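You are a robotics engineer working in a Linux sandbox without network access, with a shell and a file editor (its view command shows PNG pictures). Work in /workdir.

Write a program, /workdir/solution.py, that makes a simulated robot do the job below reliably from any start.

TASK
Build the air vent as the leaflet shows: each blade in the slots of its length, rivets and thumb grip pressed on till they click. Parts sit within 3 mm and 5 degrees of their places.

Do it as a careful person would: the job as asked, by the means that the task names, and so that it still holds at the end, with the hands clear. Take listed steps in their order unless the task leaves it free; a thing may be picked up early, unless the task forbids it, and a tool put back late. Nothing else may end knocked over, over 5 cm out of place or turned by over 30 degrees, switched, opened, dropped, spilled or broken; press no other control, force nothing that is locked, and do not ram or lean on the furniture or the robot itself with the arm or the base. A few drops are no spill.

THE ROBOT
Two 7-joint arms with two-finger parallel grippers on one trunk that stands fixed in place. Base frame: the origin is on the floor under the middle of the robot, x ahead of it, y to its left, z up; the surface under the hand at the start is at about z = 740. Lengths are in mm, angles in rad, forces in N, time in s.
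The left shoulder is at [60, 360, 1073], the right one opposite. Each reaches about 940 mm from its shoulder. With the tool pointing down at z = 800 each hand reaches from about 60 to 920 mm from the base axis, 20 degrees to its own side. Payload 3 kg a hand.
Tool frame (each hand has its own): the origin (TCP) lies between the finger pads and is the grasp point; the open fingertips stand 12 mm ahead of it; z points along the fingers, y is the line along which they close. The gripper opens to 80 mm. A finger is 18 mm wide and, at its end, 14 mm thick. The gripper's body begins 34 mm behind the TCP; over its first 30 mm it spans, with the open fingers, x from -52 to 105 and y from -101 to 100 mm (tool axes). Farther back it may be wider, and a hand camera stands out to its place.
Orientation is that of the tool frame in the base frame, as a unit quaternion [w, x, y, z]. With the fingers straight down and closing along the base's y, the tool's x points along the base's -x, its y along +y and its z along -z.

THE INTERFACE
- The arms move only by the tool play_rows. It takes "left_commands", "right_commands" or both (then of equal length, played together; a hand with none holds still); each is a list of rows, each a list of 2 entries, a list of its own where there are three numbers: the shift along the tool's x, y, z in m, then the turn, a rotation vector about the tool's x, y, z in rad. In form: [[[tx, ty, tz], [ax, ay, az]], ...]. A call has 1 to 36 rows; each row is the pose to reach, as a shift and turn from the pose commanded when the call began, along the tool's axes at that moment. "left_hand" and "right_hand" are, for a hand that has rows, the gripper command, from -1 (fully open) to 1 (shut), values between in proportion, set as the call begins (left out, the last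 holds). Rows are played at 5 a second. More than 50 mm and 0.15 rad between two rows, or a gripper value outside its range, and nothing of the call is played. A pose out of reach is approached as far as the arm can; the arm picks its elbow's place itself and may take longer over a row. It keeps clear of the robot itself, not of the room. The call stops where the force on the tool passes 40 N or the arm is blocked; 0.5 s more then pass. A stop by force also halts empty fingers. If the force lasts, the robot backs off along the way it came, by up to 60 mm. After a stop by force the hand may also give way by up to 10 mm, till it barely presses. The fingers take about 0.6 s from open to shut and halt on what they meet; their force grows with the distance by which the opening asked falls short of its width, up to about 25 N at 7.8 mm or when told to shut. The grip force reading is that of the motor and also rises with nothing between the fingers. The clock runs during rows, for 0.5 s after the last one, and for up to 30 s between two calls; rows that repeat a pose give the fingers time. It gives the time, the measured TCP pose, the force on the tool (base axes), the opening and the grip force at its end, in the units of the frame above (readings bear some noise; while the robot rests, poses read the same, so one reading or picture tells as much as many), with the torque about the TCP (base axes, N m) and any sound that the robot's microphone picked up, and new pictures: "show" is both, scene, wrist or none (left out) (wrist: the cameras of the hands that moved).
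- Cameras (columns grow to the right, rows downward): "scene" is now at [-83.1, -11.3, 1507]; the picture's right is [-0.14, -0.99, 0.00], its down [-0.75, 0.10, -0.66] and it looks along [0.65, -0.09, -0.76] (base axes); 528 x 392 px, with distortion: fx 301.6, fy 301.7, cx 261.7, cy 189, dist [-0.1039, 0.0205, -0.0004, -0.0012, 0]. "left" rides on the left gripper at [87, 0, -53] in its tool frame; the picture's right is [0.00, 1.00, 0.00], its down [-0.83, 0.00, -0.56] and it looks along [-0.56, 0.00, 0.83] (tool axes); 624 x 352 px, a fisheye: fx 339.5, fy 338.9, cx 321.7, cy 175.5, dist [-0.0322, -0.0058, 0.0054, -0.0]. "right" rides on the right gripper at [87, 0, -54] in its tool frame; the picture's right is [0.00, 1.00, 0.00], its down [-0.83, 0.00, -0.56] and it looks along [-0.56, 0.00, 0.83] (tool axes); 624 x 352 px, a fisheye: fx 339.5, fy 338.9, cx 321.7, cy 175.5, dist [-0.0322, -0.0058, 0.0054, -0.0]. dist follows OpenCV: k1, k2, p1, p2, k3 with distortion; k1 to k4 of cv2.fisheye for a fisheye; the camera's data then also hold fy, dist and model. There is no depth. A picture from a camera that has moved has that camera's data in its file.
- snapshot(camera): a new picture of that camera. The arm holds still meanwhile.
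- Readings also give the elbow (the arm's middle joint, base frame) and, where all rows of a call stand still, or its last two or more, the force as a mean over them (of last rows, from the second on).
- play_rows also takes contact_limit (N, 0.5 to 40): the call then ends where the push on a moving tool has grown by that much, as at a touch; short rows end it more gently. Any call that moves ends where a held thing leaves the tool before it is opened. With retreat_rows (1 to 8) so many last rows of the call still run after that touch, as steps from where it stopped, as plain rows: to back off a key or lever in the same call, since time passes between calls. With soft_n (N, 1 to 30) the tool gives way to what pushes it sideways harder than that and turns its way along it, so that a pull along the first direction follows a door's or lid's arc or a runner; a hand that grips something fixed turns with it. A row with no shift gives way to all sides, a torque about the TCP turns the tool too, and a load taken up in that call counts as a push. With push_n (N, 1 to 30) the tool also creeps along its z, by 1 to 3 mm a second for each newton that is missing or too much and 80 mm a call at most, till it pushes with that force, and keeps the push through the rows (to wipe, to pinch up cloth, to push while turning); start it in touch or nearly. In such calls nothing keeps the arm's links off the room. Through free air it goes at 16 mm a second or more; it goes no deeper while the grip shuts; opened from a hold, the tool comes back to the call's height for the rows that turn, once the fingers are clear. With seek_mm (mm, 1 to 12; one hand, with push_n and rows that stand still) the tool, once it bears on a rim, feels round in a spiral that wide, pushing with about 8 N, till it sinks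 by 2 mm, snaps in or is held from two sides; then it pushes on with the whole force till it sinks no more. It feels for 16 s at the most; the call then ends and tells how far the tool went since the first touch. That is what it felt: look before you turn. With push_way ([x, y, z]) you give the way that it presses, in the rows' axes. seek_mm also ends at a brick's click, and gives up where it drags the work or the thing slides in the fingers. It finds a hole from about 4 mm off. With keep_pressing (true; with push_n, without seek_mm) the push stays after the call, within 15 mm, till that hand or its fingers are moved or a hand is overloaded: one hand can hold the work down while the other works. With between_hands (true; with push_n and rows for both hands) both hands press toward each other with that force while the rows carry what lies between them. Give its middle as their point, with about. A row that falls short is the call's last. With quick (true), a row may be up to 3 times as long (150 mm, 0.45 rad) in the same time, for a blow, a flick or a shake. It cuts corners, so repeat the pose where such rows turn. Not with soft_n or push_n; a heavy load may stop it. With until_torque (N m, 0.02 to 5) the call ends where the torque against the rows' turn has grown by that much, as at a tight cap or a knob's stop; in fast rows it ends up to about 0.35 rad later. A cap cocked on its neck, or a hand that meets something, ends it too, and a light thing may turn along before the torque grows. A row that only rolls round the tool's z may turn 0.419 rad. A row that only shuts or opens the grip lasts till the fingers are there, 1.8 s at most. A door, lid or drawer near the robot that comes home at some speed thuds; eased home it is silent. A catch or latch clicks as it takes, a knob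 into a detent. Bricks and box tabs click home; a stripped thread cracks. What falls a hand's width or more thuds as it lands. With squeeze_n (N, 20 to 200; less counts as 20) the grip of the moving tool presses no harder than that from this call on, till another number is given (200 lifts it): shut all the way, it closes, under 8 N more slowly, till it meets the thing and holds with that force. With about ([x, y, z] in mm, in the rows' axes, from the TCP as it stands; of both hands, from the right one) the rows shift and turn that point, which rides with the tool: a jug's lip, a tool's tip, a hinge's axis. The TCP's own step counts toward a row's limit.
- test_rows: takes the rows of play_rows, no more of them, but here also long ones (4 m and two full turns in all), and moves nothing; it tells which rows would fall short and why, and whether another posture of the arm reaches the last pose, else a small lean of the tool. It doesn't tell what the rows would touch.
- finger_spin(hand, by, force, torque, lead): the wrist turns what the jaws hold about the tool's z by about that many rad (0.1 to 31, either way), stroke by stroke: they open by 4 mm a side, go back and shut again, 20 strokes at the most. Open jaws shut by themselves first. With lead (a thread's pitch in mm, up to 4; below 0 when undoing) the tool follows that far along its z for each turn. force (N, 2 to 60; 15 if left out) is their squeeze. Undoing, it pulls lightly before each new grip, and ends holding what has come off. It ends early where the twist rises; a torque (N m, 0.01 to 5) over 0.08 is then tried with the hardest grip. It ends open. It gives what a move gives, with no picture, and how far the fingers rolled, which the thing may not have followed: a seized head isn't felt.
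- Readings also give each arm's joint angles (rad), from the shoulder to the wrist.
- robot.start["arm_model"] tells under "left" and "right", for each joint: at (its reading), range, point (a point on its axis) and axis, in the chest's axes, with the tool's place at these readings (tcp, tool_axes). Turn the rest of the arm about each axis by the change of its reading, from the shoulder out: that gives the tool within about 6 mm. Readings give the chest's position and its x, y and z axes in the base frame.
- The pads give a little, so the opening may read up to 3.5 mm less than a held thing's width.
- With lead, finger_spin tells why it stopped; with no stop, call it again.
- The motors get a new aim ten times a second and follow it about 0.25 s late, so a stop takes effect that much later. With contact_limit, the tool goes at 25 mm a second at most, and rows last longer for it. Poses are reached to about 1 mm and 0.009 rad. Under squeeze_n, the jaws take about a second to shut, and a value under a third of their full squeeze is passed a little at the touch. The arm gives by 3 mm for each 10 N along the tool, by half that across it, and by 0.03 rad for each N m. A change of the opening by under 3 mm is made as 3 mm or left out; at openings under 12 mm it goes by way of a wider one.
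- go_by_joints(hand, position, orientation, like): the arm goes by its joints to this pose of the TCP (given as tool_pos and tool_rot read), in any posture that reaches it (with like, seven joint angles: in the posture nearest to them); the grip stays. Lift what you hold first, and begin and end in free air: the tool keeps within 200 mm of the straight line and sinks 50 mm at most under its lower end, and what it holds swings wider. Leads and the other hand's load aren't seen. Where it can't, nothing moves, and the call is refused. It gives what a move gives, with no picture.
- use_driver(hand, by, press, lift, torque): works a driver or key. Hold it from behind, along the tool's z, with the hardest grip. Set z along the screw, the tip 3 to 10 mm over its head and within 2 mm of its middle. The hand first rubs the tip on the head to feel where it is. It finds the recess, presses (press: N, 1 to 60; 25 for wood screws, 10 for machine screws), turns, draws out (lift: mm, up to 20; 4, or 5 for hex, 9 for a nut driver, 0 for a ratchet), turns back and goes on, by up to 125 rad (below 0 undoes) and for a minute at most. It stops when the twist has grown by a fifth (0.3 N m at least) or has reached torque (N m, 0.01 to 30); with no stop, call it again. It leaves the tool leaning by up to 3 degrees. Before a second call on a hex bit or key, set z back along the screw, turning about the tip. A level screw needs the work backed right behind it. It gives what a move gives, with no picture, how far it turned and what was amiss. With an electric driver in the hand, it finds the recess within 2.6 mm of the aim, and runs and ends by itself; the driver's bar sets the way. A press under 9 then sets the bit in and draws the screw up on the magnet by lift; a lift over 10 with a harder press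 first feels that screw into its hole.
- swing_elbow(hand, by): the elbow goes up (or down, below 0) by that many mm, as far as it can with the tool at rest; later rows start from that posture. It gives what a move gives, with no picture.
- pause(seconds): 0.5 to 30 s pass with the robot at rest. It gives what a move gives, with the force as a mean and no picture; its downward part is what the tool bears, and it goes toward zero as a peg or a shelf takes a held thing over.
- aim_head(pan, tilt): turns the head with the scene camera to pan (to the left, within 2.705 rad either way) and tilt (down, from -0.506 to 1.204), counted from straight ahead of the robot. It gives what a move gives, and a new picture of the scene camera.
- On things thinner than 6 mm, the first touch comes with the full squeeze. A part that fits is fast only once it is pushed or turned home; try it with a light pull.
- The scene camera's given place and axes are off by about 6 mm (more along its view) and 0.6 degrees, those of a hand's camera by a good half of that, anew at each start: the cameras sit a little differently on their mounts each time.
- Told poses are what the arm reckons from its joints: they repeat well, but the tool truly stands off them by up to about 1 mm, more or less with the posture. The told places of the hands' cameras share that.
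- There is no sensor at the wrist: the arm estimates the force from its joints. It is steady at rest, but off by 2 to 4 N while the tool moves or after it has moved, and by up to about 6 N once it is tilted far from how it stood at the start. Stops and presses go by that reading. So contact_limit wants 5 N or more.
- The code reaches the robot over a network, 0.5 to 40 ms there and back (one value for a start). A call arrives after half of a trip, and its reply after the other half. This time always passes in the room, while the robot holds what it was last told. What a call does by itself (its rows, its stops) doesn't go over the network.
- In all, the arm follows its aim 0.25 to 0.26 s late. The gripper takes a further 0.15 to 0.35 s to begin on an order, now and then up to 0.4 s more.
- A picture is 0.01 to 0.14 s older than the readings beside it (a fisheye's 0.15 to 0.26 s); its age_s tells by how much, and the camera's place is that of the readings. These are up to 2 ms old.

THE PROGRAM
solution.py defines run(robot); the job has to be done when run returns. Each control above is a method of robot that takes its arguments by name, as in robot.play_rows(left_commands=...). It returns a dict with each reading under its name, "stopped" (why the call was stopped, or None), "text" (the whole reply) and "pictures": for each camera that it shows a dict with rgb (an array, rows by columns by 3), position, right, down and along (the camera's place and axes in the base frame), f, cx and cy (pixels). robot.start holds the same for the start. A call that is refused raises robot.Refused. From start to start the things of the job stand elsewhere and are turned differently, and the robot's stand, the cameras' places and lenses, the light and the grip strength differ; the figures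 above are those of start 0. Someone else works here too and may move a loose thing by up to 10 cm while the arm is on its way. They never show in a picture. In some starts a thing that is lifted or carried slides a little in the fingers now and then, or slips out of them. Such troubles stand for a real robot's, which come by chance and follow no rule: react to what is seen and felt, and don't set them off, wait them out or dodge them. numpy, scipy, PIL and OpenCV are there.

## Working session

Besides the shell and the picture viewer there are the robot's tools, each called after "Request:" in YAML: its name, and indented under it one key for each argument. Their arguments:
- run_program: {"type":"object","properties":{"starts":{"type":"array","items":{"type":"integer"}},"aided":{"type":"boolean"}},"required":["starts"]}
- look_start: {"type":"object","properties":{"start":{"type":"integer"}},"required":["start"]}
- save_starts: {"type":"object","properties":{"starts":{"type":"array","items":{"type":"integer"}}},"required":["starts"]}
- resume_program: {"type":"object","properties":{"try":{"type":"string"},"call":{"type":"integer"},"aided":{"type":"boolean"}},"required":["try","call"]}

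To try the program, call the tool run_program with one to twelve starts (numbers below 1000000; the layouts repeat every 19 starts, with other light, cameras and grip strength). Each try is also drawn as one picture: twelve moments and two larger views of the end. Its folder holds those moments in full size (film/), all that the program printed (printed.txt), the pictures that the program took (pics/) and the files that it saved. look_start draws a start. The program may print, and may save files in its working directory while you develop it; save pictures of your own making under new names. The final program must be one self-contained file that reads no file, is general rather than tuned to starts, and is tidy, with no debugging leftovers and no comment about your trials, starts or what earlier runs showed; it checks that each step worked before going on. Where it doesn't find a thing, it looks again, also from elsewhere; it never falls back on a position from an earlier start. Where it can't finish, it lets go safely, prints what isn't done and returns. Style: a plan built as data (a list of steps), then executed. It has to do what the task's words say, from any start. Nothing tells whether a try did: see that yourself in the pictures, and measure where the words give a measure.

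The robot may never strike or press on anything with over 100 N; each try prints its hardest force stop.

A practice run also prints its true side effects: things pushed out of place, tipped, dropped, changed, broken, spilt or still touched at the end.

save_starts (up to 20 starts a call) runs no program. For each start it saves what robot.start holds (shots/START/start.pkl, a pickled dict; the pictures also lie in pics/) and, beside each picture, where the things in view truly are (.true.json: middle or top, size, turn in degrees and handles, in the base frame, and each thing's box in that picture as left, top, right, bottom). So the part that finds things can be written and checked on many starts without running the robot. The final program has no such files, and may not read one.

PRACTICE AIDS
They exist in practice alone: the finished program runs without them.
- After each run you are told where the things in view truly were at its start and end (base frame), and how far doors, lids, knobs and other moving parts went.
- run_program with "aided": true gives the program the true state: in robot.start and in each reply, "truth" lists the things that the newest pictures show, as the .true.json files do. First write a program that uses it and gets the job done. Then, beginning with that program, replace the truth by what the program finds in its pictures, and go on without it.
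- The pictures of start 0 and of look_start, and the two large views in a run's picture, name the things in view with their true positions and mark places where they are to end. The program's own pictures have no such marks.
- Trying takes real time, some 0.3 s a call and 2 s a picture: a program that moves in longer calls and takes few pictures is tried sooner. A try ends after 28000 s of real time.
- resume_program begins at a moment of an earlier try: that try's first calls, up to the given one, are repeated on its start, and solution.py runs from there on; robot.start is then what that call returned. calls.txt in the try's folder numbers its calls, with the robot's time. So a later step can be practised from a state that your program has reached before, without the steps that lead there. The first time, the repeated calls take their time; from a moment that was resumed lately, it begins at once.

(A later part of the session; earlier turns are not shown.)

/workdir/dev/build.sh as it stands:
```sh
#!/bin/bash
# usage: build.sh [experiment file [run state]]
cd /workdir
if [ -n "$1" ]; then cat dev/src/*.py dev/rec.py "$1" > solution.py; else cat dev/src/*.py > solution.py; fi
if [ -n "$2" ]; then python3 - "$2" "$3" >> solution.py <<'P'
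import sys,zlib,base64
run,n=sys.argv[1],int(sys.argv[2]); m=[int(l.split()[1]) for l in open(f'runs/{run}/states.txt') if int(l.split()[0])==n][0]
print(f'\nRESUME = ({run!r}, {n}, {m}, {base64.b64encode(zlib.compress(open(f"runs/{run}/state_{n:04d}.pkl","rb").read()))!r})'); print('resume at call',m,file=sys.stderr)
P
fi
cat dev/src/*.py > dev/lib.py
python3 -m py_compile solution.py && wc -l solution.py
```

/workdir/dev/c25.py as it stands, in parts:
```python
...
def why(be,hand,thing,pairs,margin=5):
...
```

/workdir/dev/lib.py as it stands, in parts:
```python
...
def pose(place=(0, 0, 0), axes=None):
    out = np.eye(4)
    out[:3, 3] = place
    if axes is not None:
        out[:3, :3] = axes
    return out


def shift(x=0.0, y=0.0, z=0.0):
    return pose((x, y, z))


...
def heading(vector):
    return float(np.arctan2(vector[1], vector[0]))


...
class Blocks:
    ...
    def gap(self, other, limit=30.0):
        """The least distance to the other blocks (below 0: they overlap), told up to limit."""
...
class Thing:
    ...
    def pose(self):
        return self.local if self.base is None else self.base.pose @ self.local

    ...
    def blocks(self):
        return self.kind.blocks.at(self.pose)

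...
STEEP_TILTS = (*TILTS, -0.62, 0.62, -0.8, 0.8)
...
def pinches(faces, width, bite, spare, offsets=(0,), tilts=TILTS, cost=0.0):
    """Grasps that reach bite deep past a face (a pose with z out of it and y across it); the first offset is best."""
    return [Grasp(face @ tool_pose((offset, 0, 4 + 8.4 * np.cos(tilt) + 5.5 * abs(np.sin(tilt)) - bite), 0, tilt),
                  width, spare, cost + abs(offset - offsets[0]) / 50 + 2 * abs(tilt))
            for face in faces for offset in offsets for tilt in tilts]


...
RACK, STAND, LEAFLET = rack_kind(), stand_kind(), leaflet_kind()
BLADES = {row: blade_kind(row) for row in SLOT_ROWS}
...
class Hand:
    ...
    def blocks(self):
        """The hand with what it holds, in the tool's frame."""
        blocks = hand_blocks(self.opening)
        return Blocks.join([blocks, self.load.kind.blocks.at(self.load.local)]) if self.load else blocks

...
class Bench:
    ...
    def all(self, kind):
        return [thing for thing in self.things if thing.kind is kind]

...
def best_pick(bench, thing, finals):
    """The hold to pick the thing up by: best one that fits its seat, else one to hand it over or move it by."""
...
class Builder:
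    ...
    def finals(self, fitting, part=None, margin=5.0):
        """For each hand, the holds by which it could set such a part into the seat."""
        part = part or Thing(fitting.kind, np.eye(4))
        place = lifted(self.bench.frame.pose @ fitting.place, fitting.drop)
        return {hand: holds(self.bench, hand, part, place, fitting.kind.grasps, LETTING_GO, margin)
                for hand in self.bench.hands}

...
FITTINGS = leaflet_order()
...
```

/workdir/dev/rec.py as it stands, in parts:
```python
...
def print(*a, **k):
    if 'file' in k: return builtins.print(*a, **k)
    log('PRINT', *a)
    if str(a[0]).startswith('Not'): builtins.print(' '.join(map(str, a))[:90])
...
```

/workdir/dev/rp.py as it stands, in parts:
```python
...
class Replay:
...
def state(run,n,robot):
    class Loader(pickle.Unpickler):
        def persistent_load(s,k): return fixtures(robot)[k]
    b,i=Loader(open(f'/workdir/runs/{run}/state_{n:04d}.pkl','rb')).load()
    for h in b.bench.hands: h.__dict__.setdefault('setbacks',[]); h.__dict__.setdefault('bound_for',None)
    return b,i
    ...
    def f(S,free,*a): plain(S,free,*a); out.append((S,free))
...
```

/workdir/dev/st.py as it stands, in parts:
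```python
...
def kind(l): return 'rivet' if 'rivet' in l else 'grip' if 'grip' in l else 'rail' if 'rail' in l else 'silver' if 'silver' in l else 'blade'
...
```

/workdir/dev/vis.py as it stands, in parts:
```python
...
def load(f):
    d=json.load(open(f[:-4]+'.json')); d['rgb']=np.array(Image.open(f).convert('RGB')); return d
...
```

```bash
cd /workdir && cat dev/src/10_geometry* dev/src/30_shapes* dev/rp.py dev/c21.py dev/c23.py dev/c25.py dev/c28.py; ls; ls dev
```

```text
"""Builds the air vent: seven blades, two keeper rails, four push rivets and the thumb grip.

Lengths are in mm, angles in rad; a pose is a 4 x 4 matrix in the base frame.
"""
import functools
import heapq
import itertools
from dataclasses import dataclass, field, replace

import cv2
import numpy as np
from scipy.optimize import linear_sum_assignment
from scipy.spatial.transform import Rotation

X, Y, Z = np.eye(3)
TABLE = 740.0


class Trouble(Exception):
    """A step did not work out; it may be tried again."""


# ---------------------------------------------------------------- poses

def pose(place=(0, 0, 0), axes=None):
    out = np.eye(4)
    out[:3, 3] = place
    if axes is not None:
        out[:3, :3] = axes
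    return out


def shift(x=0.0, y=0.0, z=0.0):
    return pose((x, y, z))


def turn(axis, angle=1.0):
    return pose(axes=Rotation.from_rotvec(np.asarray(axis, float) * angle).as_matrix())


def flat(x, y, z, yaw):
    return shift(x, y, z) @ turn(Z, yaw)


def inverse(t):
    return pose(-t[:3, :3].T @ t[:3, 3], t[:3, :3].T)


def carry(t, points):
    return np.asarray(points, float) @ t[:3, :3].T + t[:3, 3]


def nudge(step):
    """The pose for a shift and a rotation vector."""
    return pose(step[:3], Rotation.from_rotvec(step[3:6]).as_matrix())


def step_between(a, b):
    """Shift and rotation vector from a to b, in a's axes."""
    d = inverse(a) @ b
    return np.r_[d[:3, 3], Rotation.from_matrix(d[:3, :3]).as_rotvec()]


def apart(a, b):
    """Distance and angle between two poses."""
    step = step_between(a, b)
    return np.linalg.norm(step[:3]), np.linalg.norm(step[3:])


def between(a, b, stride, swing):
    """Poses along the straight way from a to b, b included."""
    step = step_between(a, b)
    count = int(max(1, np.ceil(np.linalg.norm(step[:3]) / stride), np.ceil(np.linalg.norm(step[3:]) / swing)))
    return [a @ nudge(step * (k + 1) / count) for k in range(count)]


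def nearest_on(a, b, t):
    """The pose on the straight way from a to b that lies nearest to t."""
    step = step_between(a, b)
    return a @ nudge(step * np.clip(step_between(a, t)[:3] @ step[:3] / (step[:3] @ step[:3] + 1e-9), 0, 1))


def lifted(t, height):
    return shift(z=height) @ t


def bulge(places):
    """How far the places stray from an even way between the first and the last."""
    return np.linalg.norm(places - np.linspace(places[0], places[-1], len(places)), axis=1).max()


def heading(vector):
    return float(np.arctan2(vector[1], vector[0]))


def unit(vector):
    return vector / (np.linalg.norm(vector, axis=-1, keepdims=True) + 1e-12)


def squared_up(axes):
    u, _, vt = np.linalg.svd(axes)
    return u @ vt


# ---------------------------------------------------------------- clearance

class Blocks:
    """Rounded boxes: poses (..., n, 4, 4), half sizes (n, 3) and radii (n)."""

    def __init__(self, poses, halves, radii):
        self.poses, self.halves, self.radii = poses, halves, radii

    @staticmethod
    def of(*boxes):
        """Each box is (low corner, high corner) or (low corner, high corner, radius)."""
        low, high = (np.array([box[k] for box in boxes], float) for k in (0, 1))
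        radii = np.array([box[2] if len(box) > 2 else 0.0 for box in boxes])
        return Blocks(np.array([pose(p) for p in (low + high) / 2]), np.abs(high - low) / 2, radii)

    @staticmethod
    def join(groups):
        lead = np.broadcast_shapes(*(g.poses.shape[:-3] for g in groups))
        poses = [np.broadcast_to(g.poses, lead + g.poses.shape[-3:]) for g in groups]
        return Blocks(np.concatenate(poses, axis=-3), np.vstack([g.halves for g in groups]),
                      np.concatenate([g.radii for g in groups]))

    def at(self, t):
        return Blocks(np.asarray(t)[..., None, :, :] @ self.poses, self.halves, self.radii)

    def grown(self, margin):
        return Blocks(self.poses, self.halves, self.radii + margin)

    def corners(self):
        signs = np.array(list(itertools.product((-1, 1), repeat=3)))
        return np.array([carry(t, signs * (half + radius)) for t, half, radius in zip(self.poses, self.halves, self.radii)])

    def gap(self, other, limit=30.0):
        """The least distance to the other blocks (below 0: they overlap), told up to limit."""
        lead = np.broadcast_shapes(self.poses.shape[:-3], other.poses.shape[:-3])
        a, b = (np.broadcast_to(g.poses, lead + g.poses.shape[-3:]).reshape(-1, len(g.radii), 4, 4)
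                for g in (self, other))
        offset = b[:, None, :, :3, 3] - a[:, :, None, :3, 3]
        inside = np.abs(np.einsum('nijk,njkl->nijl', offset, b[..., :3, :3])) - other.halves
        rough = (np.linalg.norm(np.maximum(inside, 0), axis=-1) - other.radii
                 - (np.linalg.norm(self.halves, axis=1) + self.radii)[:, None])
        n, i, j = np.nonzero(rough < limit)
        axes_a, axes_b, offset = a[n, i, :3, :3].swapaxes(1, 2), b[n, j, :3, :3].swapaxes(1, 2), offset[n, i, j]
        crossed = np.cross(axes_a[:, :, None], axes_b[:, None, :]).reshape(-1, 9, 3)
        ways = unit(np.concatenate([axes_a, axes_b, crossed, offset[:, None]], axis=1))
        spread = (np.abs(ways @ axes_a.swapaxes(1, 2)) @ self.halves[i, :, None]
                  + np.abs(ways @ axes_b.swapaxes(1, 2)) @ other.halves[j, :, None])
        gaps = (np.abs(ways @ offset[..., None]) - spread)[..., 0]
        gaps[np.linalg.norm(ways, axis=-1) < 0.5] = -np.inf
        least = np.full(len(a), float(limit))
        np.minimum.at(least, n, gaps.max(axis=1) - self.radii[i] - other.radii[j])
        return least.reshape(lead)

    def hide(self, eye, points, slack=0.3):
        """Which points lie behind these blocks as seen from the place eye."""
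        axes, offsets = self.poses[:, :3, :3], eye - self.poses[:, :3, 3]
        halves = self.halves + self.radii[:, None]
        rays = unit(points - eye)
        nearest = -rays @ offsets.T
        n, m = np.nonzero((offsets ** 2).sum(axis=1) - np.maximum(nearest, 0) ** 2 < (halves ** 2).sum(axis=1))
        start = np.einsum('mk,mkl->ml', offsets, axes)[m]
        way = np.einsum('nk,nkl->nl', rays[n], axes[m]) + 1e-12
        first, second = (-halves[m] - start) / way, (halves[m] - start) / way
        enter, leave = np.minimum(first, second).max(axis=1), np.maximum(first, second).min(axis=1)
        hidden = np.zeros(len(points), bool)
        hidden[n[(enter < leave) & (leave > 0) & (enter < np.linalg.norm(points[n] - eye, axis=1) - slack)]] = True
        return hidden


# ---------------------------------------------------------------- outlines

@dataclass
class Outline:
    """Points on a thing's edges, each with its direction and the normals of the two faces that meet there."""
    points: np.ndarray
    along: np.ndarray
    faces: np.ndarray
    sharp: np.ndarray
    bright: np.ndarray

    @staticmethod
    def edge(a, b, first, second, sharp=True, bright=False, step=2.0, trim=0.9):
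        """An edge that is not sharp shows only as a silhouette; bright: the first face is the lighter side."""
        a, b = np.array(a, float), np.array(b, float)
        length = np.linalg.norm(b - a)
        count = max(1, round((length - 2 * trim) / step))
        spots = length / 2 + ((np.arange(count) + 0.5) / count - 0.5) * max(length - 2 * trim, 0)
        along = np.tile(unit(b - a), (count, 1))
        return Outline(a + spots[:, None] * along, along, np.tile(unit(np.array([first, second], float)), (count, 1, 1)),
                       np.full(count, sharp), np.full(count, bright))

    @staticmethod
    def join(pieces):
        return Outline(*(np.concatenate(column) for column in zip(*(vars(piece).values() for piece in pieces))))

    @staticmethod
    def rim(corners, z, up=1, **style):
        """The border of a level face; its corners run anticlockwise, or clockwise round an opening."""
        return Outline.join([Outline.edge((*a, z), (*b, z), up * Z, (b[1] - a[1], a[0] - b[0], 0), **style)
                             for a, b in zip(corners, [*corners[1:], corners[0]])])

    @staticmethod
    def hole(x, y, z, radius, up=1):
        corners = [(x + radius * np.cos(a), y - radius * np.sin(a)) for a in np.arange(12) * np.pi / 6]
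        return Outline.rim(corners, z, up, bright=True)

    @staticmethod
    def prism(corners, low, high, step=2.0):
        pieces = [Outline.rim(corners, high, step=step), Outline.rim(corners, low, -1, step=step)]
        for before, corner, after in zip(*(np.roll(corners, k, axis=0) for k in (1, 0, -1))):
            first, second = (np.cross((*way, 0), Z) for way in (corner - before, after - corner))
            if np.cross(first, second)[2] > 0:
                pieces.append(Outline.edge((*corner, low), (*corner, high), first, second, step=min(step, (high - low) / 8)))
        return Outline.join(pieces)

    @staticmethod
    def bevel(x, y, z, size):
        """The silhouettes of a bevelled top face at the height z."""
        pieces = []
        for k, (out, side) in enumerate(((x, y), (y, x)) * 2):
            for inset, first in ((0, X), (size, Z)):
                a, b = ((out - inset, s * (side - inset), z - size + inset) for s in (-1, 1))
                pieces.append(Outline.edge(a, b, first, X + Z, False, step=1).at(turn(Z, k * np.pi / 2)))
        return Outline.join(pieces)

    @staticmethod
    def lathe(profile, sides=32):
        """A turned part; the profile lists (radius, z) from the bottom up."""
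        normals = unit(np.array([(b[1] - a[1], 0, a[0] - b[0]) for a, b in itertools.pairwise(profile)]))
        half = turn(Z, np.pi / sides)[:3, :3]
        pieces = []
        for (r, z), (r2, z2), normal, following in zip(profile, profile[1:], normals, [*normals[1:], None]):
            if z2 > z:
                pieces.append(Outline.edge((r, 0, z), (r2, 0, z2), half.T @ normal, half @ normal, False, step=1, trim=0.5))
            if following is not None and np.cross(following, normal)[1] > 0:
                pieces.append(Outline.edge((r2, -0.1, z2), (r2, 0.1, z2), normal, following, normal @ following < 0.3))
        return Outline.join([Outline.join(pieces).at(turn(Z, 2 * np.pi * k / sides)) for k in range(sides)])

    def at(self, t):
        axes = t[:3, :3].T
        return Outline(carry(t, self.points), self.along @ axes, self.faces @ axes, self.sharp, self.bright)

    def bevelled(self, size):
        """The outline with its points in the middles of bevels of that size."""
        return Outline(self.points - size / 2 * self.faces.sum(axis=1), self.along, self.faces, self.sharp, self.bright)

    def only(self, keep):
        return Outline(*(column[keep] for column in vars(self).values()))

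    def turned_to(self, eyes):
        """Which points show from the places eyes (..., 3), leaving aside what may hide them."""
        facing = np.einsum('...nk,nfk->...nf', unit(eyes[..., None, :] - self.points), self.faces)
        silhouette = (facing[..., 0] > 0) != (facing[..., 1] > 0)
        crease = self.sharp & (facing.min(axis=-1) > 0.17)
        return np.where(self.bright, facing[..., 0] > 0.05, silhouette | crease)

    def outward(self):
        """The way out of the first face across the edge."""
        first, second = self.faces[:, 0], self.faces[:, 1]
        return unit(second - first * (first * second).sum(axis=1, keepdims=True))


def finger_outline(opening):
    """The edges of the dark pads and of the metal behind them, as the hand's own camera sees them."""
    pieces = []
    for s in (-1, 1):
        inner, joint, outer = (s * (opening / 2 + depth) for depth in (1.0, 9.02, 13.9))
        front, root, tip = 9.6, -5.4, 8.33
        pieces += [Outline.edge((front, joint, root), (front, joint, tip), X, -s * Y, bright=True, step=1, trim=1.5),
                   Outline.edge((front, joint, root), (-front, joint, root), -Z, -s * Y, bright=True, step=1, trim=2),
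                   Outline.edge((front, inner, tip), (front, joint, tip), X, Z, step=1),
                   Outline.edge((9.92, joint, tip), (9.92, outer, tip), X, Z, step=1),
                   Outline.edge((9.92, outer, root), (9.92, outer, tip), X, s * Y, step=1, trim=1.5),
                   Outline.edge((-front, inner, root), (-front, joint, root), -Z, -X, step=1, trim=1.5)]
    return Outline.join(pieces)


"""replay a recorded run from a saved state with the present library; capture sightings at each support() call"""
from dv import *
import io
class Stop(BaseException): pass
class Replay:
    class Refused(Exception): pass
    def __init__(s,run,n,stop):
        s.cs=calls(run); s.start=s.cs[0][2]; s.n=n; s.stop=stop
        l=open(f'/workdir/runs/{run}/log.txt').readline().split(); s.off=int(l[0]) if l[1]=='BEGIN' else 0
    def __getattr__(s,name):
        def call(**kw):
            if s.n>=s.stop or s.n+1-s.off>=len(s.cs): raise Stop()
            s.n+=1; n,k,rep=s.cs[s.n-s.off]
            if n!=name: print('DIVERGED at',s.n,name,'recorded',n); raise Stop()
            if isinstance(rep,str): raise s.Refused(rep)
            return rep
        return call
def fixtures(robot):
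    kinds = [FRAME, RAIL, RIVET, GRIP, RACK, STAND, LEAFLET, *BLADES.values()]
    return {'robot': robot, **{f'k{i}': k for i, k in enumerate(kinds)}, **{f'g{i}.{j}': g for i, k in enumerate(kinds) for j, g in enumerate(k.grasps)},
            **{f'f{i}': f for i, f in enumerate(FITTINGS)}, **{c.__name__: c for c in (Builder, Bench, Eyes, Hand, Arm, Thing, Guess, Blocks, Grasp)}}
def state(run,n,robot):
    class Loader(pickle.Unpickler):
        def persistent_load(s,k): return fixtures(robot)[k]
    b,i=Loader(open(f'/workdir/runs/{run}/state_{n:04d}.pkl','rb')).load()
    for h in b.bench.hands: h.__dict__.setdefault('setbacks',[]); h.__dict__.setdefault('bound_for',None)
    return b,i
def replay(run,stop,begin=None,k=2,pad=25):
    """returns builder and list of (call, support, [overlay images], sightings) since the last state at or before begin"""
    ns=sorted(int(f[-8:-4]) for f in glob.glob(f'/workdir/runs/{run}/state_*.pkl')); ns=[n for n in ns if n<=(stop-1 if begin is None else begin)]
    robot=Replay(run,ns[-1] if ns else 0,stop); got=[]; plain=lib.support
    def sup(S):
        v=plain(S); vs=list({id(s.view):s.view for s in S}.values())
        got.append((robot.n,v,[overlay([s for s in S if s.view is w],k,pad=pad) for w in vs],S)); return v
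    lib.support=sup
    try:
        if ns: b,i=state(run,ns[-1],robot); plan=PLAN[3+i:]
        else: b=Builder(robot); plan=PLAN
        for t,a,args in plan: carry_out(b,a,args)
    except Stop: pass
    lib.support=plain
    return b,got
def show(ims,f='pics/a.png',h=420,width=1600):
    ims=[cv2.resize(i,None,fx=min(h/i.shape[0],width/2/i.shape[1]),fy=min(h/i.shape[0],width/2/i.shape[1]),interpolation=cv2.INTER_AREA) for i in ims]
    rows=[[]]
    for i in ims:
        if sum(j.shape[1]+4 for j in rows[-1])+i.shape[1]>width: rows.append([])
        rows[-1].append(i)
    W=max(sum(j.shape[1]+4 for j in r) for r in rows); out=[]
    for r in rows:
        o=np.zeros((max(j.shape[0] for j in r)+4,W,3),np.uint8); x=0
        for j in r: o[:j.shape[0],x:x+j.shape[1]]=j; x+=j.shape[1]+4
        out.append(o)
    save(np.vstack(out),'/workdir/'+f)
def readings(run,a,b,side):
    r=Replay(run,0,0)
    for i in range(a,b+1):
        n,kw,rep=r.cs[i-r.off]
        if isinstance(rep,dict) and f'{side}_width' in rep: print(i,n[:5],kw.get(f'{side}_hand',''),len(kw.get(f'{side}_commands',[])),rep[f'{side}_tool_pos'],rep[f'{side}_width'],rep[f'{side}_gripper_force'],rep[f'{side}_ft_force'],rep['time_s'])
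def fits(run,stop,begin=None):
    """builder and list of (sightings, free) of each fit"""
    out=[]; plain=lib.fit
    def f(S,free,*a): plain(S,free,*a); out.append((S,free))
    lib.fit=f
    try: b,_=replay(run,stop,begin,k=1)
    finally: lib.fit=plain
    return b,out
def zoom(S,P,half=(25,25),k=8,g=0.65):
    v=S[0].view; im=overlay(S,k,crop=False,g=g)[::-1,::-1]; c=v.pixels(np.asarray(P,float))
    im=cv2.copyMakeBorder(im,*[100*k]*4,cv2.BORDER_CONSTANT); x,y=(int(c[i]+100-half[i])*k for i in (0,1))
    return im[y:y+2*half[1]*k,x:x+2*half[0]*k][::-1,::-1]
from rp import *
import sys
def last_state(run):
    n=max(int(f[-8:-4]) for f in glob.glob(f'/workdir/runs/{run}/state_*.pkl')); r=Replay.__new__(Replay)
    b,i=state(run,n,r); return b,FITTINGS[i]
if __name__=='__main__':
  for s in (35,47,49):
    b,f=last_state(f'021_start{s}'); be=b.bench; p=b.part_for(f)
    print(s,p.kind.name,p.pose[:3,3].round(),round(np.degrees(heading(p.pose[:3,2] if p.kind is RIVET else p.pose[:3,0]))),'ends',be.ends[1])
    for t in be.things:
        if t is not p and t.base is None:
            g=p.blocks.gap(t.blocks,80)
            if g<80: print('    ',t.kind.name,t.pose[:3,3].round(),round(np.degrees(heading(t.pose[:3,0]))),'gap',g.round(), carry(inverse(t.pose),p.pose[:3,3]).round() if t.kind is LEAFLET else '')
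    for c in be.clutter:
        if p.blocks.gap(c,80)<80: print('     clutter',p.blocks.gap(c,80).round())
from c21 import *
import time
for s in (35,47,49):
    b,f=last_state(f'021_start{s}'); be=b.bench
    for p in be.things:
        if p.base is None and p.kind in (RIVET,GRIP,RAIL):
            t=time.time(); ff=[x for x in FITTINGS if x.kind is p.kind and x not in b.built][0]
            h=best_pick(be,p,b.finals(ff,p)); u=best_pull(be,p) if p is b.part_for(f) or not h else None
            if not h or h.cost>9 or u: print(s,p.kind.name,p.pose[:2,3].round(),h and f'{h.hand.side} w{h.grasp.width} cost {h.cost:.1f} tilt {np.arccos(-h.tool[2,2]):.2f}','| pull',u and (u[0].hand.side,u[0].grasp.width,u[0].grasp.spare,u[1].round(),round(u[0].cost,1),u[0].tool[:3,3].round(),round(np.arccos(-u[0].tool[2,2]*.9999),2)),round(time.time()-t,1))
from c21 import *
import collections
def why(be,hand,thing,pairs,margin=5):
    obstacles=be.obstacles([thing]); out=[]
    for g,t in pairs:
        if not(t[2,2]<-0.6 and abs(t[2,1])<0.45): continue
        fg=finger_blocks(g.width+g.spare).at(t).gap(obstacles,5)
        low,room=hand.arm.solve(t[None]); high,reached=hand.arm.follow(lifted(t[None],HOVER),low)
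        bg=[HAND_BODY.at(lifted(t,up)).gap(obstacles) for up in (0,HOVER)]
        lg=[hand.arm.links(j).gap(obstacles)[0] for j in (low,high)]
        out.append((g.width,round(float(np.arccos(np.clip(-t[2,2],-1,1))),2),round(np.degrees(heading(t[:3,2]))),round(np.degrees(heading(-t[:3,0]))),'finger',round(float(fg),1),'room',room.round(2)[0],hand.arm.room(high).round(2)[0],reached[0],'body',np.round(bg),'links',np.round(lg),low[0].round(2)))
    return out
if __name__=='__main__':
  s=int(sys.argv[1])
  b,f=last_state(f'021_start{s}'); be=b.bench; p=b.part_for(f)
  print(p.kind.name,p.pose.round(2), be.ends)
  for t in be.things:
    if t.base is None: print(t.kind.name,brief(t.pose) if 0 else t.pose[:3,3].round(),round(np.degrees(heading(t.pose[:3,0]))))
  seen=set()
  for o in why(be,be.hands[1],p,[(g,p.pose@tw@g.tool) for g in p.kind.grasps for tw in p.kind.twins]):
    if o[5]>-1.5 and o[:4] not in seen: print(*o); seen.add(o[:4])
"""random places of a lying rivet / grip / rail in the first states of runs: is there a pick or a chain of pulls?"""
from c21 import *
import time
rng=np.random.default_rng(int(sys.argv[1])); runs=sorted(glob.glob('/workdir/runs/021_start*'))
tot=bad=pulled=0
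for it in range(int(sys.argv[2])):
    run=runs[rng.integers(len(runs))].split('/')[-1]
    ns=sorted(int(f[-8:-4]) for f in glob.glob(f'/workdir/runs/{run}/state_*.pkl'))
    b,i=state(run,ns[0],Replay.__new__(Replay)); be=b.bench
    kind=(RIVET,RIVET,GRIP,RAIL)[rng.integers(4)]
    be.things=[t for t in be.things if t.kind is not kind]
    while True:
        x,y,yaw=rng.uniform(310,min(940,be.ends[1][0]-30)),rng.uniform(-500,60),rng.uniform(0,6.28)
        p=Thing(kind,flat(x,y,0,yaw)@kind.rests[0],sure=True)
        if p.blocks.gap(Blocks.join(be.lying()))>3 and np.linalg.norm(p.pose[:2,3]-be.frame.pose[:2,3])>100: break
    be.things.append(p); f=[x for x in FITTINGS if x.kind is kind][0]; fin=b.finals(f,p); n=0; tot+=1
    while n<6:
        if best_pick(be,p,fin): break
        u=best_pull(be,p); n+=1
        if not u: n=9; break
        p.put(pose(u[1])@p.pose,None)
    if n:
        pulled+=1; bad+=n>=6
        near=sorted((round(float(p.blocks.gap(t.blocks,150))),t.kind.name) for t in be.things if t is not p)[:2]
        print('BAD' if n>=6 else 'ok ',run,kind.name,round(x),round(y),round(np.degrees(yaw)),'pulls',n,near,'wall',be.ends[1][0],flush=True)
print('total',tot,'pulled',pulled,'bad',bad)
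__pycache__
dev
dump.py
pics
runs
shots
solution.py
start0
base.py
build.sh
c1.py
c10.py
c11.py
c12.py
c13.py
c14.py
c15.py
c16.py
c17.py
c2.py
c20.py
c21.py
c22.py
c23.py
c24.py
c25.py
c26.py
c27.py
c28.py
c29.py
c3.py
c30.py
c31.py
c32.py
c33.py
c4.py
c5.py
c6.py
c7.py
c8.py
c9.py
cal0.pkl
dv.py
e0.py
e1.py
e2.py
e3.py
e4.py
e5.py
e6.py
ed.py
grips.pkl
layouts.pkl
lg.sh
lib.py
rec.py
rp.py
sheet.py
src
src_022
st.py
t1.py
t2.py
t3.py
t4.py
t5.py
t6.py
t7.py
t8.py
t9.py
tr.sh
vis.py
vw.py
```

```bash
cd /workdir && cat dev/src/20_arm* && ls runs | tail -40 && cat dev/ed.py dev/tr.sh dev/st.py dev/dv.py | head -80
```

```text
# ---------------------------------------------------------------- the arms

FINGERTIP = 12.4
POINTING_DOWN = turn(Y, np.pi)
CAMERA_MOUNT = pose((86.6, 0, -53.4), squared_up(np.array([[0, -.8264, -.563], [1, 0, 0], [0, -.563, .8264]])))
HAND_BODY = Blocks.join([
    Blocks.of(((-16, -95, -60), (16, 95, -40), 6), ((-20, -92, -92), (20, 92, -60), 11),
              ((-53, -20, -86), (-25, 20, -46)), ((0, 0, -175), (0, 0, -140), 48),
              ((20, -8, -102), (80, 8, -70))),
    Blocks.of(((-15, -15, -28), (15, 15, 1))).at(CAMERA_MOUNT)])
EASY_POSTURE = np.array([0.0, 0.0, 0.25, 2.0, 0.0, 0.9, -0.8])
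POSTURE_WEIGHTS = np.array([0.15, 0.15, 1.0, 0.1, 0.25, 0.1, 0.05])


@functools.lru_cache(maxsize=200)
def finger_blocks(opening):
    half = opening / 2
    return Blocks.of(*[box for s in (-1, 1) for box in (
        ((-6, s * half, 9), (6, s * (half + 14), FINGERTIP)),
        ((-9.5, s * half, -5), (9.5, s * (half + 14), 9.5)),
        ((-10, s * (half + 8), -13), (10, s * (half + 20), -5)),
        ((-10.5, s * (half + 8), -36), (10.5, s * (half + 27), -13)))])


def hand_blocks(opening):
    return Blocks.join([finger_blocks(opening), HAND_BODY])


def tool_pose(place, yaw, pitch=0.0):
    """The fingers point down; at yaw 0 the camera looks ahead, and more pitch raises its view."""
    return pose(place) @ turn(Z, yaw) @ turn(Y, -pitch) @ POINTING_DOWN


def viewing_pose(target, distance, yaw, pitch=0.0):
    """The tool pose that has target in the middle of the hand camera's picture."""
    tool = tool_pose((0, 0, 0), yaw, pitch)
    return pose(np.asarray(target, float) - carry(tool @ CAMERA_MOUNT, distance * Z)) @ tool


class Arm:
    """Kinematics of one arm; every method takes many postures or poses at once."""

    def __init__(self, model, chest):
        self.rest = np.array(model['at'])
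        self.low, self.high = np.array(model['range']).T
        self.points = carry(chest, model['point'])
        self.axes = unit(np.array(model['axis']) @ chest[:3, :3].T)
        self.tool = chest @ pose(model['tcp'], squared_up(np.array(model['tool_axes']).T))
        self.shoulder = self.points[0]

    def chain(self, q):
        """Tool poses, and the joints' points and axes, for the postures q (n, 7)."""
        t = np.tile(np.eye(4), (len(q), 1, 1))
        points, axes = np.empty((2, len(q), 7, 3))
        for k, (point, axis) in enumerate(zip(self.points, self.axes)):
            points[:, k] = t[:, :3, :3] @ point + t[:, :3, 3]
            axes[:, k] = t[:, :3, :3] @ axis
            angle = (q[:, k] - self.rest[k])[:, None, None]
            skew = np.cross(np.eye(3), axis)
            joint = np.tile(np.eye(4), (len(q), 1, 1))
            joint[:, :3, :3] += np.sin(angle) * skew + (1 - np.cos(angle)) * (skew @ skew)
            joint[:, :3, 3] = point - joint[:, :3, :3] @ point
            t = t @ joint
        return t @ self.tool, points, axes

    def follow(self, goals, q, ease=0.0, rounds=8):
        """Postures that reach the goals from q, and which of them do; ease draws them to an easy posture."""
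        q = np.array(q, float)
        for k in range(rounds + 1):
            tools, points, axes = self.chain(q)
            error = np.hstack([(goals[:, :3, 3] - tools[:, :3, 3]) / 400, Rotation.from_matrix(
                goals[:, :3, :3] @ tools[:, :3, :3].swapaxes(1, 2)).as_rotvec()])
            if k == rounds:
                break
            jacobian = np.concatenate([np.cross(axes, tools[:, None, :3, 3] - points) / 400, axes], axis=2)
            solver = jacobian @ np.linalg.inv(jacobian.swapaxes(1, 2) @ jacobian + 2e-4 * np.eye(6))
            wish = (EASY_POSTURE - q) * POSTURE_WEIGHTS
            wish += 3 * (np.maximum(self.low + 0.5 - q, 0) - np.maximum(q - self.high + 0.5, 0))
            wish *= ease if k < rounds - 4 else 0.0
            move = wish + (solver @ (error - np.einsum('nk,nkl->nl', wish, jacobian))[..., None])[..., 0]
            move *= np.minimum(1, 0.4 / (np.abs(move).max(axis=1, keepdims=True) + 1e-9))
            q = np.clip(q + move, self.low, self.high)
        return q, np.linalg.norm(error, axis=1) < 0.003

    def solve(self, goals):
        """Easy postures for the goals, with their room to spare (rad; below 0: out of reach)."""
        goals = np.asarray(goals)
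        q = np.tile(EASY_POSTURE, (len(goals), 1))
        q[:, 0] = self.rest[0] + self.axes[0, 2] * (
            np.arctan2(*(goals[:, 1::-1, 3] - self.shoulder[1::-1]).T) - heading(self.tool[:3, 3] - self.shoulder))
        q[:, 2] = 0
        tools, _, axes = self.chain(q)
        twist = Rotation.from_matrix(goals[:, :3, :3] @ tools[:, :3, :3].swapaxes(1, 2)).as_quat()
        roll = 2 * np.arctan2((twist[:, :3] * axes[:, 6]).sum(axis=1), twist[:, 3])
        q[:, 6] = np.clip(q[:, 6] + (roll + np.pi) % (2 * np.pi) - np.pi, self.low[6], self.high[6])
        q, reached = self.follow(goals, q, ease=0.5, rounds=26)
        return q, np.where(reached, self.room(q), -1.0)

    def room(self, q):
        """How far the postures are from a joint's end or a stretched elbow."""
        return np.minimum(np.minimum(q - self.low, self.high - q).min(axis=1), q[:, 3] - 0.55)

    def links(self, q):
        """Blocks round the upper arm, forearm and wrist."""
        tools, points, axes = self.chain(q)
        ends = [(points[:, 1], points[:, 3], 75), (points[:, 3], points[:, 5], 70),
                (points[:, 5] - 55 * axes[:, 5], points[:, 5] + 55 * axes[:, 5], 52)]
        back = unit(points[:, 6] - tools[:, :3, 3])
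        ends.append((points[:, 6] + 70 * back, points[:, 6] + 145 * back, 50))
        poses = np.tile(np.eye(4), (len(q), len(ends), 1, 1))
        for k, (a, b, _) in enumerate(ends):
            along = unit(b - a)
            across = unit(np.cross(along, [0.31, 0.57, 0.76]))
            poses[:, k, :3] = np.stack([along, across, np.cross(along, across), (a + b) / 2], axis=-1)
        halves = np.array([[np.linalg.norm(b[0] - a[0]) / 2, 0, 0] for a, b, _ in ends])
        return Blocks(poses, halves, np.array([radius for _, _, radius in ends], float))


016_start1
017_start4
018_start4
019_start4
020_start19
020_start20
020_start21
020_start22
020_start24
020_start25
020_start26
020_start27
020_start28
020_start29
020_start30
020_start31
021_start32
021_start33
021_start34
021_start35
021_start36
021_start37
021_start38
021_start39
021_start40
021_start47
021_start49
021_start50
022_start41
022_start42
022_start43
022_start44
022_start45
022_start46
022_start53
022_start54
022_start57
022_start59
022_start66
022_start68
import glob
def sub(a,b,n=1):
    fs=[f for f in sorted(glob.glob('/workdir/dev/src/*.py'))+['/workdir/dev/rec.py'] if a in open(f).read()]
    assert len(fs)==1,(fs,a)
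    s=open(fs[0]).read(); assert n==0 or s.count(a)==n,(s.count(a),a); open(fs[0],'w').write(s.replace(a,b))
def cut(a,z,b):
    """replace from a up to (not including) z"""
    fs=[f for f in sorted(glob.glob('/workdir/dev/src/*.py')) if a in open(f).read()]
    assert len(fs)==1,(fs,a)
    s=open(fs[0]).read(); assert s.count(a)==1,a; i=s.index(a); j=s.index(z,i+1) if z else len(s); open(fs[0],'w').write(s[:i]+b+s[j:])
#!/bin/bash
# tr.sh prefix : troubles of the runs
for d in /workdir/runs/$1_*; do echo "== $(basename $d) $(tail -1 $d/log.txt | cut -c1-60)"; grep -E 'PRINT Trouble|REFUSED|Traceback|Error|left the fingers|>> .*(thud|blocked|passed|over 40|slid|left the)| tamp | slide | drag ' $d/log.txt | sed -e 's/  */ /g; s/PRINT Trouble: //' | cut -c1-${2:-120} | awk '{k=$0; sub(/^[0-9]+ /,"",k); if(k==p){n++} else {if(n)print "   x"n+1; n=0; print; p=k}} END{if(n)print "   x"n+1}'; done
import sys,re,glob,numpy as np,collections
pre=sys.argv[1:]; mis=collections.defaultdict(list); low=collections.defaultdict(list); ng=collections.defaultdict(list); sup=collections.defaultdict(list); odd=[]; snap=collections.Counter()
def kind(l): return 'rivet' if 'rivet' in l else 'grip' if 'grip' in l else 'rail' if 'rail' in l else 'silver' if 'silver' in l else 'blade'
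for p in pre:
  for d in sorted(glob.glob(f'/workdir/runs/{p}_*')):
    k=None; g=0; name=d.split('/')[-1]
    for l in open(d+'/log.txt'):
        w=l.split()
        if len(w)<2: continue
        if w[1] in('insert','pick'): k=kind(l); g=0
        if w[1] in('gauge_seat','gauge_load'):
            s=np.array(re.search(r'slip \[(.*?)\]',l).group(1).split(),float); v=[float(x.split('/')[0]) for x in l.split(']')[-1].split()]
            g+=w[1]=='gauge_seat'; sup[k].append(v[-1])
            if np.abs(s[:3]).max()>2.5 or abs(s[4])>(120 if k in('rivet','grip') else 30): odd.append(f'{name} {k} '+' '.join(w)[:130])
        if w[1]=='lower': low[k].append(np.array(re.search(r'\[(.*?)\]',l).group(1).split(),float)); ng[k].append(g)
        if w[1]=='misfit': mis[k].append(float(w[2]))
        if 'sank' in l or 'feel' in l and '>>' in l: odd.append(f'{name} {k} seek {w[0]}')
        if w[1]=='calibrate' and float(w[3].split('/')[0])<0.8 and int(w[0])>15: odd.append(f'{name} '+' '.join(w)[:100])
np.set_printoptions(suppress=True,precision=2,linewidth=200)
for k in mis: print(k,len(mis[k]),'misfit',np.percentile(mis[k],[50,90,100]),'support',np.percentile(sup[k],[0,5,50]),'gauges',np.bincount(ng[k]),'z',np.percentile(np.array(low[k])[:,2],[0,50,100]))
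print('\n'.join(odd))
import sys,pickle,glob,os,time; sys.path.insert(0,'/workdir/dev')
from lib import *
import lib
from vis import save,tile,load
np.set_printoptions(suppress=True,linewidth=200,precision=2)
def calls(run):
    f=open(f'/workdir/runs/{run}/calls.pkl','rb'); out=[]
    while True:
        try: n,kw,rep=pickle.load(f)
        except EOFError: return out
        if isinstance(rep,dict) and rep.get('pictures'):
            for p in rep['pictures'].values(): p['rgb']=cv2.imdecode(p['rgb'],1)
        out.append((n,kw,rep))
class Fake:
    class Refused(Exception): pass
    def __init__(s,start): s.start=start
def views(run):
    cs=calls(run); r=Fake(cs[0][2]); H={h:Hand(r,h) for h in('left','right')}; V=[]
    for i,(n,kw,rep) in enumerate(cs[1:],1):
        if not isinstance(rep,dict): continue
        if 'left_width' in rep:
            for h in H.values(): h.note(rep)
        if n=='snapshot' and kw['camera'] in H:
            h=H[kw['camera']]; p=rep['pictures'][h.side]; tool=h.told_camera(p)@inverse(h.told_mount)
            v=View(p,tool,h.mount,finger_blocks(h.opening).grown(0.7).at(tool)); v.side=h.side; v.opening=h.opening; v.call=i; V.append(v)
    return H,V
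def plane(v,T,xr,yr,res,img=None):
    xs=np.arange(xr[0],xr[1]+1e-9,res); ys=np.arange(yr[1],yr[0]-1e-9,-res)
    P=carry(T,np.stack([*np.meshgrid(xs,ys),np.zeros((len(ys),len(xs)))],-1)); uv=v.pixels(P).astype(np.float32)
    return cv2.remap(v.rgb if img is None else img,uv,None,cv2.INTER_CUBIC)
def bright(im,g=0.65): return (255*(im/255.)**g).astype(np.uint8)
def overlay(S,k=2,crop=True,pad=25,g=0.65):
    v=S[0].view; im=bright(cv2.resize(v.rgb,None,fx=k,fy=k,interpolation=cv2.INTER_CUBIC),g); U=[]
    for s in S:
        if s.shown is None: s.measure(1.5)
        if not len(s.found): continue
        uv=v.pixels(carry(placed(s.chain),s.shown.points)); good=s.found.copy(); good[s.found]=abs(s.misses())<1; U.append(uv)
        for u,gd in zip(uv,good):
            c=tuple(int(round((x+.5)*k-.5)) for x in u); cv2.rectangle(im,c,(c[0]+1,c[1]+1) if k>2 else c,(0,255,0) if gd else (255,0,0),-1)
    if crop and U:
        U=np.vstack(U); a=np.maximum(U.min(0)-pad,0)*k; b=(U.max(0)+pad)*k; im=im[int(a[1]):int(b[1]),int(a[0]):int(b[0])]
    return im[::-1,::-1].copy()
LAY=pickle.load(open('/workdir/dev/layouts.pkl','rb'))
from vis import grid
def truth(start,name): return [t for t in LAY[start%19] if name in t['name']]
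def bench_of(run,calib=(range(6,9),range(9,12))):
```

```bash
cd /workdir && cat > dev/c34.py <<'E'
from c21 import *
for L in range(19):
    names={}
    for t in LAY[L]:
        for key in ('rack','frame','leaflet','stand'):
            if key in t['name']: names.setdefault(key,[]).append((t['name'],np.round(t.get('middle',t.get('top')))[:2].astype(int).tolist(),t.get('turn',t.get('turn_deg'))))
    print(L,[(k,v[0][1],v[0][2]) for k,v in names.items()])
print(LAY[6][0])
E
cd dev && python3 c34.py
```

```text
AttributeError: 'NoneType' object has no attribute 'rint'

The above exception was the direct cause of the following exception:

Traceback (most recent call last):
  File "/workdir/dev/c34.py", line 6, in <module>
    if key in t['name']: names.setdefault(key,[]).append((t['name'],np.round(t.get('middle',t.get('top')))[:2].astype(int).tolist(),t.get('turn',t.get('turn_deg'))))
                                                                    ~~~~~~~~^^^^^^^^^^^^^^^^^^^^^^^^^^^^^^
TypeError: loop of ufunc does not support argument 0 of type NoneType which has no callable rint method
```

```bash
cd /workdir/dev && python3 - <<'E'
import pickle
LAY=pickle.load(open('layouts.pkl','rb'))
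print(LAY[6][0]); print([t['name'] for t in LAY[6]])
E
```

```text
{'name': 'vent frame', 'centre': [529.0, -41.0, 750.0], 'size': [228.0, 178.0, 20.0], 'yaw': 2.0, 'tilt': 0, 'foot_top_z': [740.0, 760.0], 'box': [-43, -119, 163, 132]}
['vent frame', 'black vent blade', 'black vent blade', 'black vent blade', 'silver vent blade', 'black vent blade', 'black vent blade', 'black vent blade', 'keeper rail', 'keeper rail', 'push rivet', 'push rivet', 'push rivet', 'push rivet', 'red thumb grip', 'blade rack']
```

```bash
cd /workdir && dev/build.sh dev/e0.py && cat > dev/c34.py <<'E'
from c21 import *
import time
seen={}
for d in sorted(glob.glob('/workdir/runs/02[012]_start*'))[::-1]:
    run=d.split('/')[-1]; L=int(run.split('start')[1])%19
    ns=sorted(int(f[-8:-4]) for f in glob.glob(f'{d}/state_*.pkl'))
    if L in seen or not ns: continue
    try: b,i=state(run,ns[0],Replay.__new__(Replay))
    except Exception as e: continue
    seen[L]=run; be=b.bench; (rack,)=be.all(RACK); out=[]
    for p in [t for t in be.things if t.base is rack]:
        keep=p.kind; cs=[]
        for row in (60,-60):
            p.kind=BLADES[row]; f=[x for x in FITTINGS if x.kind is p.kind][0]
            h=best_pick(be,p,b.finals(f,p)); cs.append(h.cost if h else 99)
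        p.kind=keep; out.append(round(max(cs),1))
    print(L,run,rack.pose[:2,3].round(),round(np.degrees(heading(rack.pose[:3,0]))),'leaflet gap',[round(float(rack.blocks.gap(l.blocks,200))) for l in be.all(LEAFLET)],np.array(out),flush=True)
E
cd dev && python3 c34.py | sort -n
```

```text
2297 solution.py
0 022_start57 [506. 199.] 67 leaflet gap [175] [0.1 0.1 0.1 0.1 0.1 0.1 0.2]
1 021_start39 [544. 251.] 78 leaflet gap [162] [0.2 0.2 0.2 0.2 0.2 0.2 0.2]
2 022_start59 [631. 215.] 91 leaflet gap [72, 200] [4.4 3.1 2.6 2.3 2.3 2.3 2.3]
3 022_start41 [590. 334.] 94 leaflet gap [72] [0.2 0.2 0.2 0.2 0.2 0.2 0.2]
4 022_start42 [559. 382.] 78 leaflet gap [109, 200] [0.1 0.1 0.2 0.2 0.2 0.2 0.2]
5 022_start43 [477. 290.] 94 leaflet gap [173] [0.1 0.1 0.1 0.1 0.1 0.1 0.1]
6 022_start44 [599. 209.] 74 leaflet gap [28] [99.   1.5  0.2  0.2  0.2  0.2  0.2]
7 022_start45 [587. 228.] 63 leaflet gap [75] [0.2 0.2 0.2 0.2 0.2 0.2 0.2]
8 022_start46 [644. 229.] 89 leaflet gap [13] [2.5 2.3 0.8 0.2 0.2 0.2 0.1]
9 022_start66 [599. 250.] 70 leaflet gap [128, 200] [0.1 0.1 0.1 0.2 0.2 0.2 0.2]
10 020_start29 [555. 190.] 120 leaflet gap [147] [0.1 0.1 0.1 0.1 0.1 0.1 0.1]
11 022_start68 [486. 268.] 89 leaflet gap [188] [0.2 0.2 0.2 0.2 0.2 0.2 0.2]
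12 021_start50 [628. 317.] 74 leaflet gap [79, 200] [0.2 0.2 0.2 0.2 0.2 0.2 0.2]
13 021_start32 [445. 187.] 57 leaflet gap [200] [0.2 0.2 0.2 0.2 0.2 0.2 0.2]
14 021_start33 [701. 237.] 125 leaflet gap [71, 200] [0.2 0.2 0.2 0.2 0.2 0.2 0.2]
15 022_start53 [555. 285.] 91 leaflet gap [140, 200] [0.2 0.2 0.2 0.2 0.2 0.2 0.2]
16 022_start54 [510. 242.] 119 leaflet gap [117] [0.9 0.9 0.9 0.9 0.9 0.9 0.9]
17 021_start36 [474. 168.] 97 leaflet gap [167] [0.1 0.1 0.1 0.1 0.1 0.1 0.1]
18 021_start37 [611. 324.] 116 leaflet gap [58, 200] [0.1 0.1 0.1 0.1 0.1 0.1 0.1]
```

```bash
cd /workdir/dev && cat > c35.py <<'E'
from c25 import *
run='022_start44'
ns=sorted(int(f[-8:-4]) for f in glob.glob(f'/workdir/runs/{run}/state_*.pkl'))
b,i=state(run,ns[0],Replay.__new__(Replay)); be=b.bench; (rack,)=be.all(RACK)
p=[t for t in be.things if t.base is rack][0]; print(p.kind.name,p.pose.round(2)); print([l.pose.round(2) for l in be.all(LEAFLET)])
for row in (60,-60):
  p.kind=BLADES[row]; print(row)
  g=pinches([shift(z=10)],4,7.3,8,(0,-20,20,-40,40),STEEP_TILTS)
  for o,(gg,t) in zip(why(be,be.hands[0],p,[(x,p.pose@tw@x.tool) for x in g for tw in p.kind.twins]),[(x,tw) for x in g for tw in p.kind.twins]):
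    if o[11].min()>2: print(gg.tool[0,3].round(),*o[:14])
E
python3 c35.py
```

```text
black 153 mm blade [[  0.27  -0.96   0.   673.74]
 [  0.96   0.27   0.   188.47]
 [  0.     0.     1.   758.  ]
 [  0.     0.     0.     1.  ]]
[array([[  1.  ,  -0.09,   0.  , 740.57],
       [  0.09,   1.  ,   0.  ,  -8.45],
       [ -0.  ,  -0.  ,   1.  , 747.86],
       [  0.  ,   0.  ,   0.  ,   1.  ]])]
60
-40.0 4 0.42 74 74 finger 4.0 room 0.19 0.21 True body [ 3. 26.] links [30. 30.]
40.0 4 0.42 74 -106 finger 4.0 room 0.96 1.05 True body [ 3. 26.] links [30. 30.]
40.0 4 0.62 74 -106 finger 4.0 room 0.92 1.01 True body [ 4. 27.] links [30. 30.]
-60
-40.0 4 0.42 74 74 finger 4.0 room 0.19 0.21 True body [ 3. 26.] links [30. 30.]
40.0 4 0.42 74 -106 finger 4.0 room 0.96 1.05 True body [ 3. 26.] links [30. 30.]
40.0 4 0.62 74 -106 finger 4.0 room 0.92 1.01 True body [ 4. 27.] links [30. 30.]
```

```bash
cd /workdir && grep -n -E "left the|slid|thud|no longer" runs/02*/log.txt | grep -v " slide " | cut -c1-230 | head -30; python3 dev/st.py 020 021 022 | cut -c1-200 | grep -v calibrate | head -50
```

```text
runs/021_start36/log.txt:209:576   >> go_by_joints stopped (right hand): the held thing left the tool; the commanded pose is now the measured one [[0.9, -0.8, 0.6], [0.3, -0.9, 0.4]]
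runs/021_start36/log.txt:210:576   TROUBLE in put_down the right hand was stopped: stopped (right hand): the held thing left the tool; the commanded pose is now the measured one
runs/021_start36/log.txt:211:576  PRINT Trouble: the right hand was stopped: stopped (right hand): the held thing left the tool; the commanded pose is now the measured one.
runs/021_start36/log.txt:213:578   PRINT The rivet has left the fingers.
runs/022_start45/log.txt:111:294   >> play_rows stopped in row 17 (left hand): the held thing left the tool; the commanded pose is now the measured one [[0.1, 0.8, -0.6], [-1.5, 0.3, 1.1]]
runs/022_start45/log.txt:118:311    TROUBLE in lower the keeper rail is no longer held
runs/022_start45/log.txt:119:311  PRINT Trouble: the keeper rail is no longer held.
runs/022_start45/log.txt:121:312   PRINT The keeper rail has left the fingers.
runs/022_start68/log.txt:169:466   >> go_by_joints stopped (left hand): the held thing left the tool; the commanded pose is now the measured one [[0.2, 2.5, -1.2], [0.2, -0.4, 1.3]]
runs/022_start68/log.txt:170:466   TROUBLE in insert the left hand was stopped: stopped (left hand): the held thing left the tool; the commanded pose is now the measured one
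runs/022_start68/log.txt:171:466  PRINT Trouble: the left hand was stopped: stopped (left hand): the held thing left the tool; the commanded pose is now the measured one.
runs/022_start68/log.txt:173:467   PRINT The rivet has left the fingers.
blade 217 misfit [0.86 1.36  nan] support [0.52 0.59 0.7 ] gauges [  0   0 187  21   8] z [-1.6 -0.5  3.5]
silver 36 misfit [0.82 1.41 1.62] support [0.61 0.65 0.77] gauges [ 0  0 35  1] z [-0.9 -0.3  1.8]
rail 67 misfit [0.75 1.09 1.78] support [0.5  0.66 0.75] gauges [ 0  0 66  1] z [-4.5 -3.  -0.5]
rivet 114 misfit [0.84 1.33  nan] support [0.47 0.59 0.83] gauges [ 0  0 65 29 15] z [-4.5 -0.3  2.1]
grip 20 misfit [1.04 1.37 1.94] support [0.57 0.61 0.8 ] gauges [0 0 5 7 7] z [-1.3 -0.5  2.5]
020_start19 blade seek 79
020_start25 blade seek 218
020_start25 blade seek 261
020_start25 rivet seek 584
020_start26 blade 126 gauge_seat right (461.4,-16.9,753.3 169.2) slip [ 1.2 0.1 2.2 -3.1 38.8 -3. ] 0.73/442 0.68/442 0.70/443
020_start27 blade seek 74
020_start27 blade seek 107
020_start30 blade seek 81
020_start31 blade seek 136
020_start31 silver seek 168
020_start31 blade seek 231
021_start33 blade seek 79
021_start36 blade seek 260
021_start39 blade 71 gauge_seat right (494.4,14.6,754.4 -1.3) slip [-0.3 0.1 1.8 -3.5 30.8 -2.9] 0.64/404
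021_start39 blade 76 gauge_seat right (494.1,14.3,754.4 -1.3) slip [ 0.3 0. 1.8 -2.4 35.3 -1.3] 0.69/406
021_start39 blade seek 110
021_start39 silver seek 173
022_start43 blade seek 87
022_start43 blade 147 gauge_seat left (579.8,20.2,754.1 -90.2) slip [ 1. -0.2 1.2 -0.9 40.3 1. ] 0.72/402
022_start43 blade 152 gauge_seat left (579.6,20.1,754.2 -90.2) slip [ 1.6 -0.1 1.4 -1.3 37.5 1.5] 0.69/404
022_start59 blade seek 229
numpy/lib/_function_base_impl.py:4671: RuntimeWarning: invalid value encountered in subtract
  diff_b_a = subtract(b, a)
```

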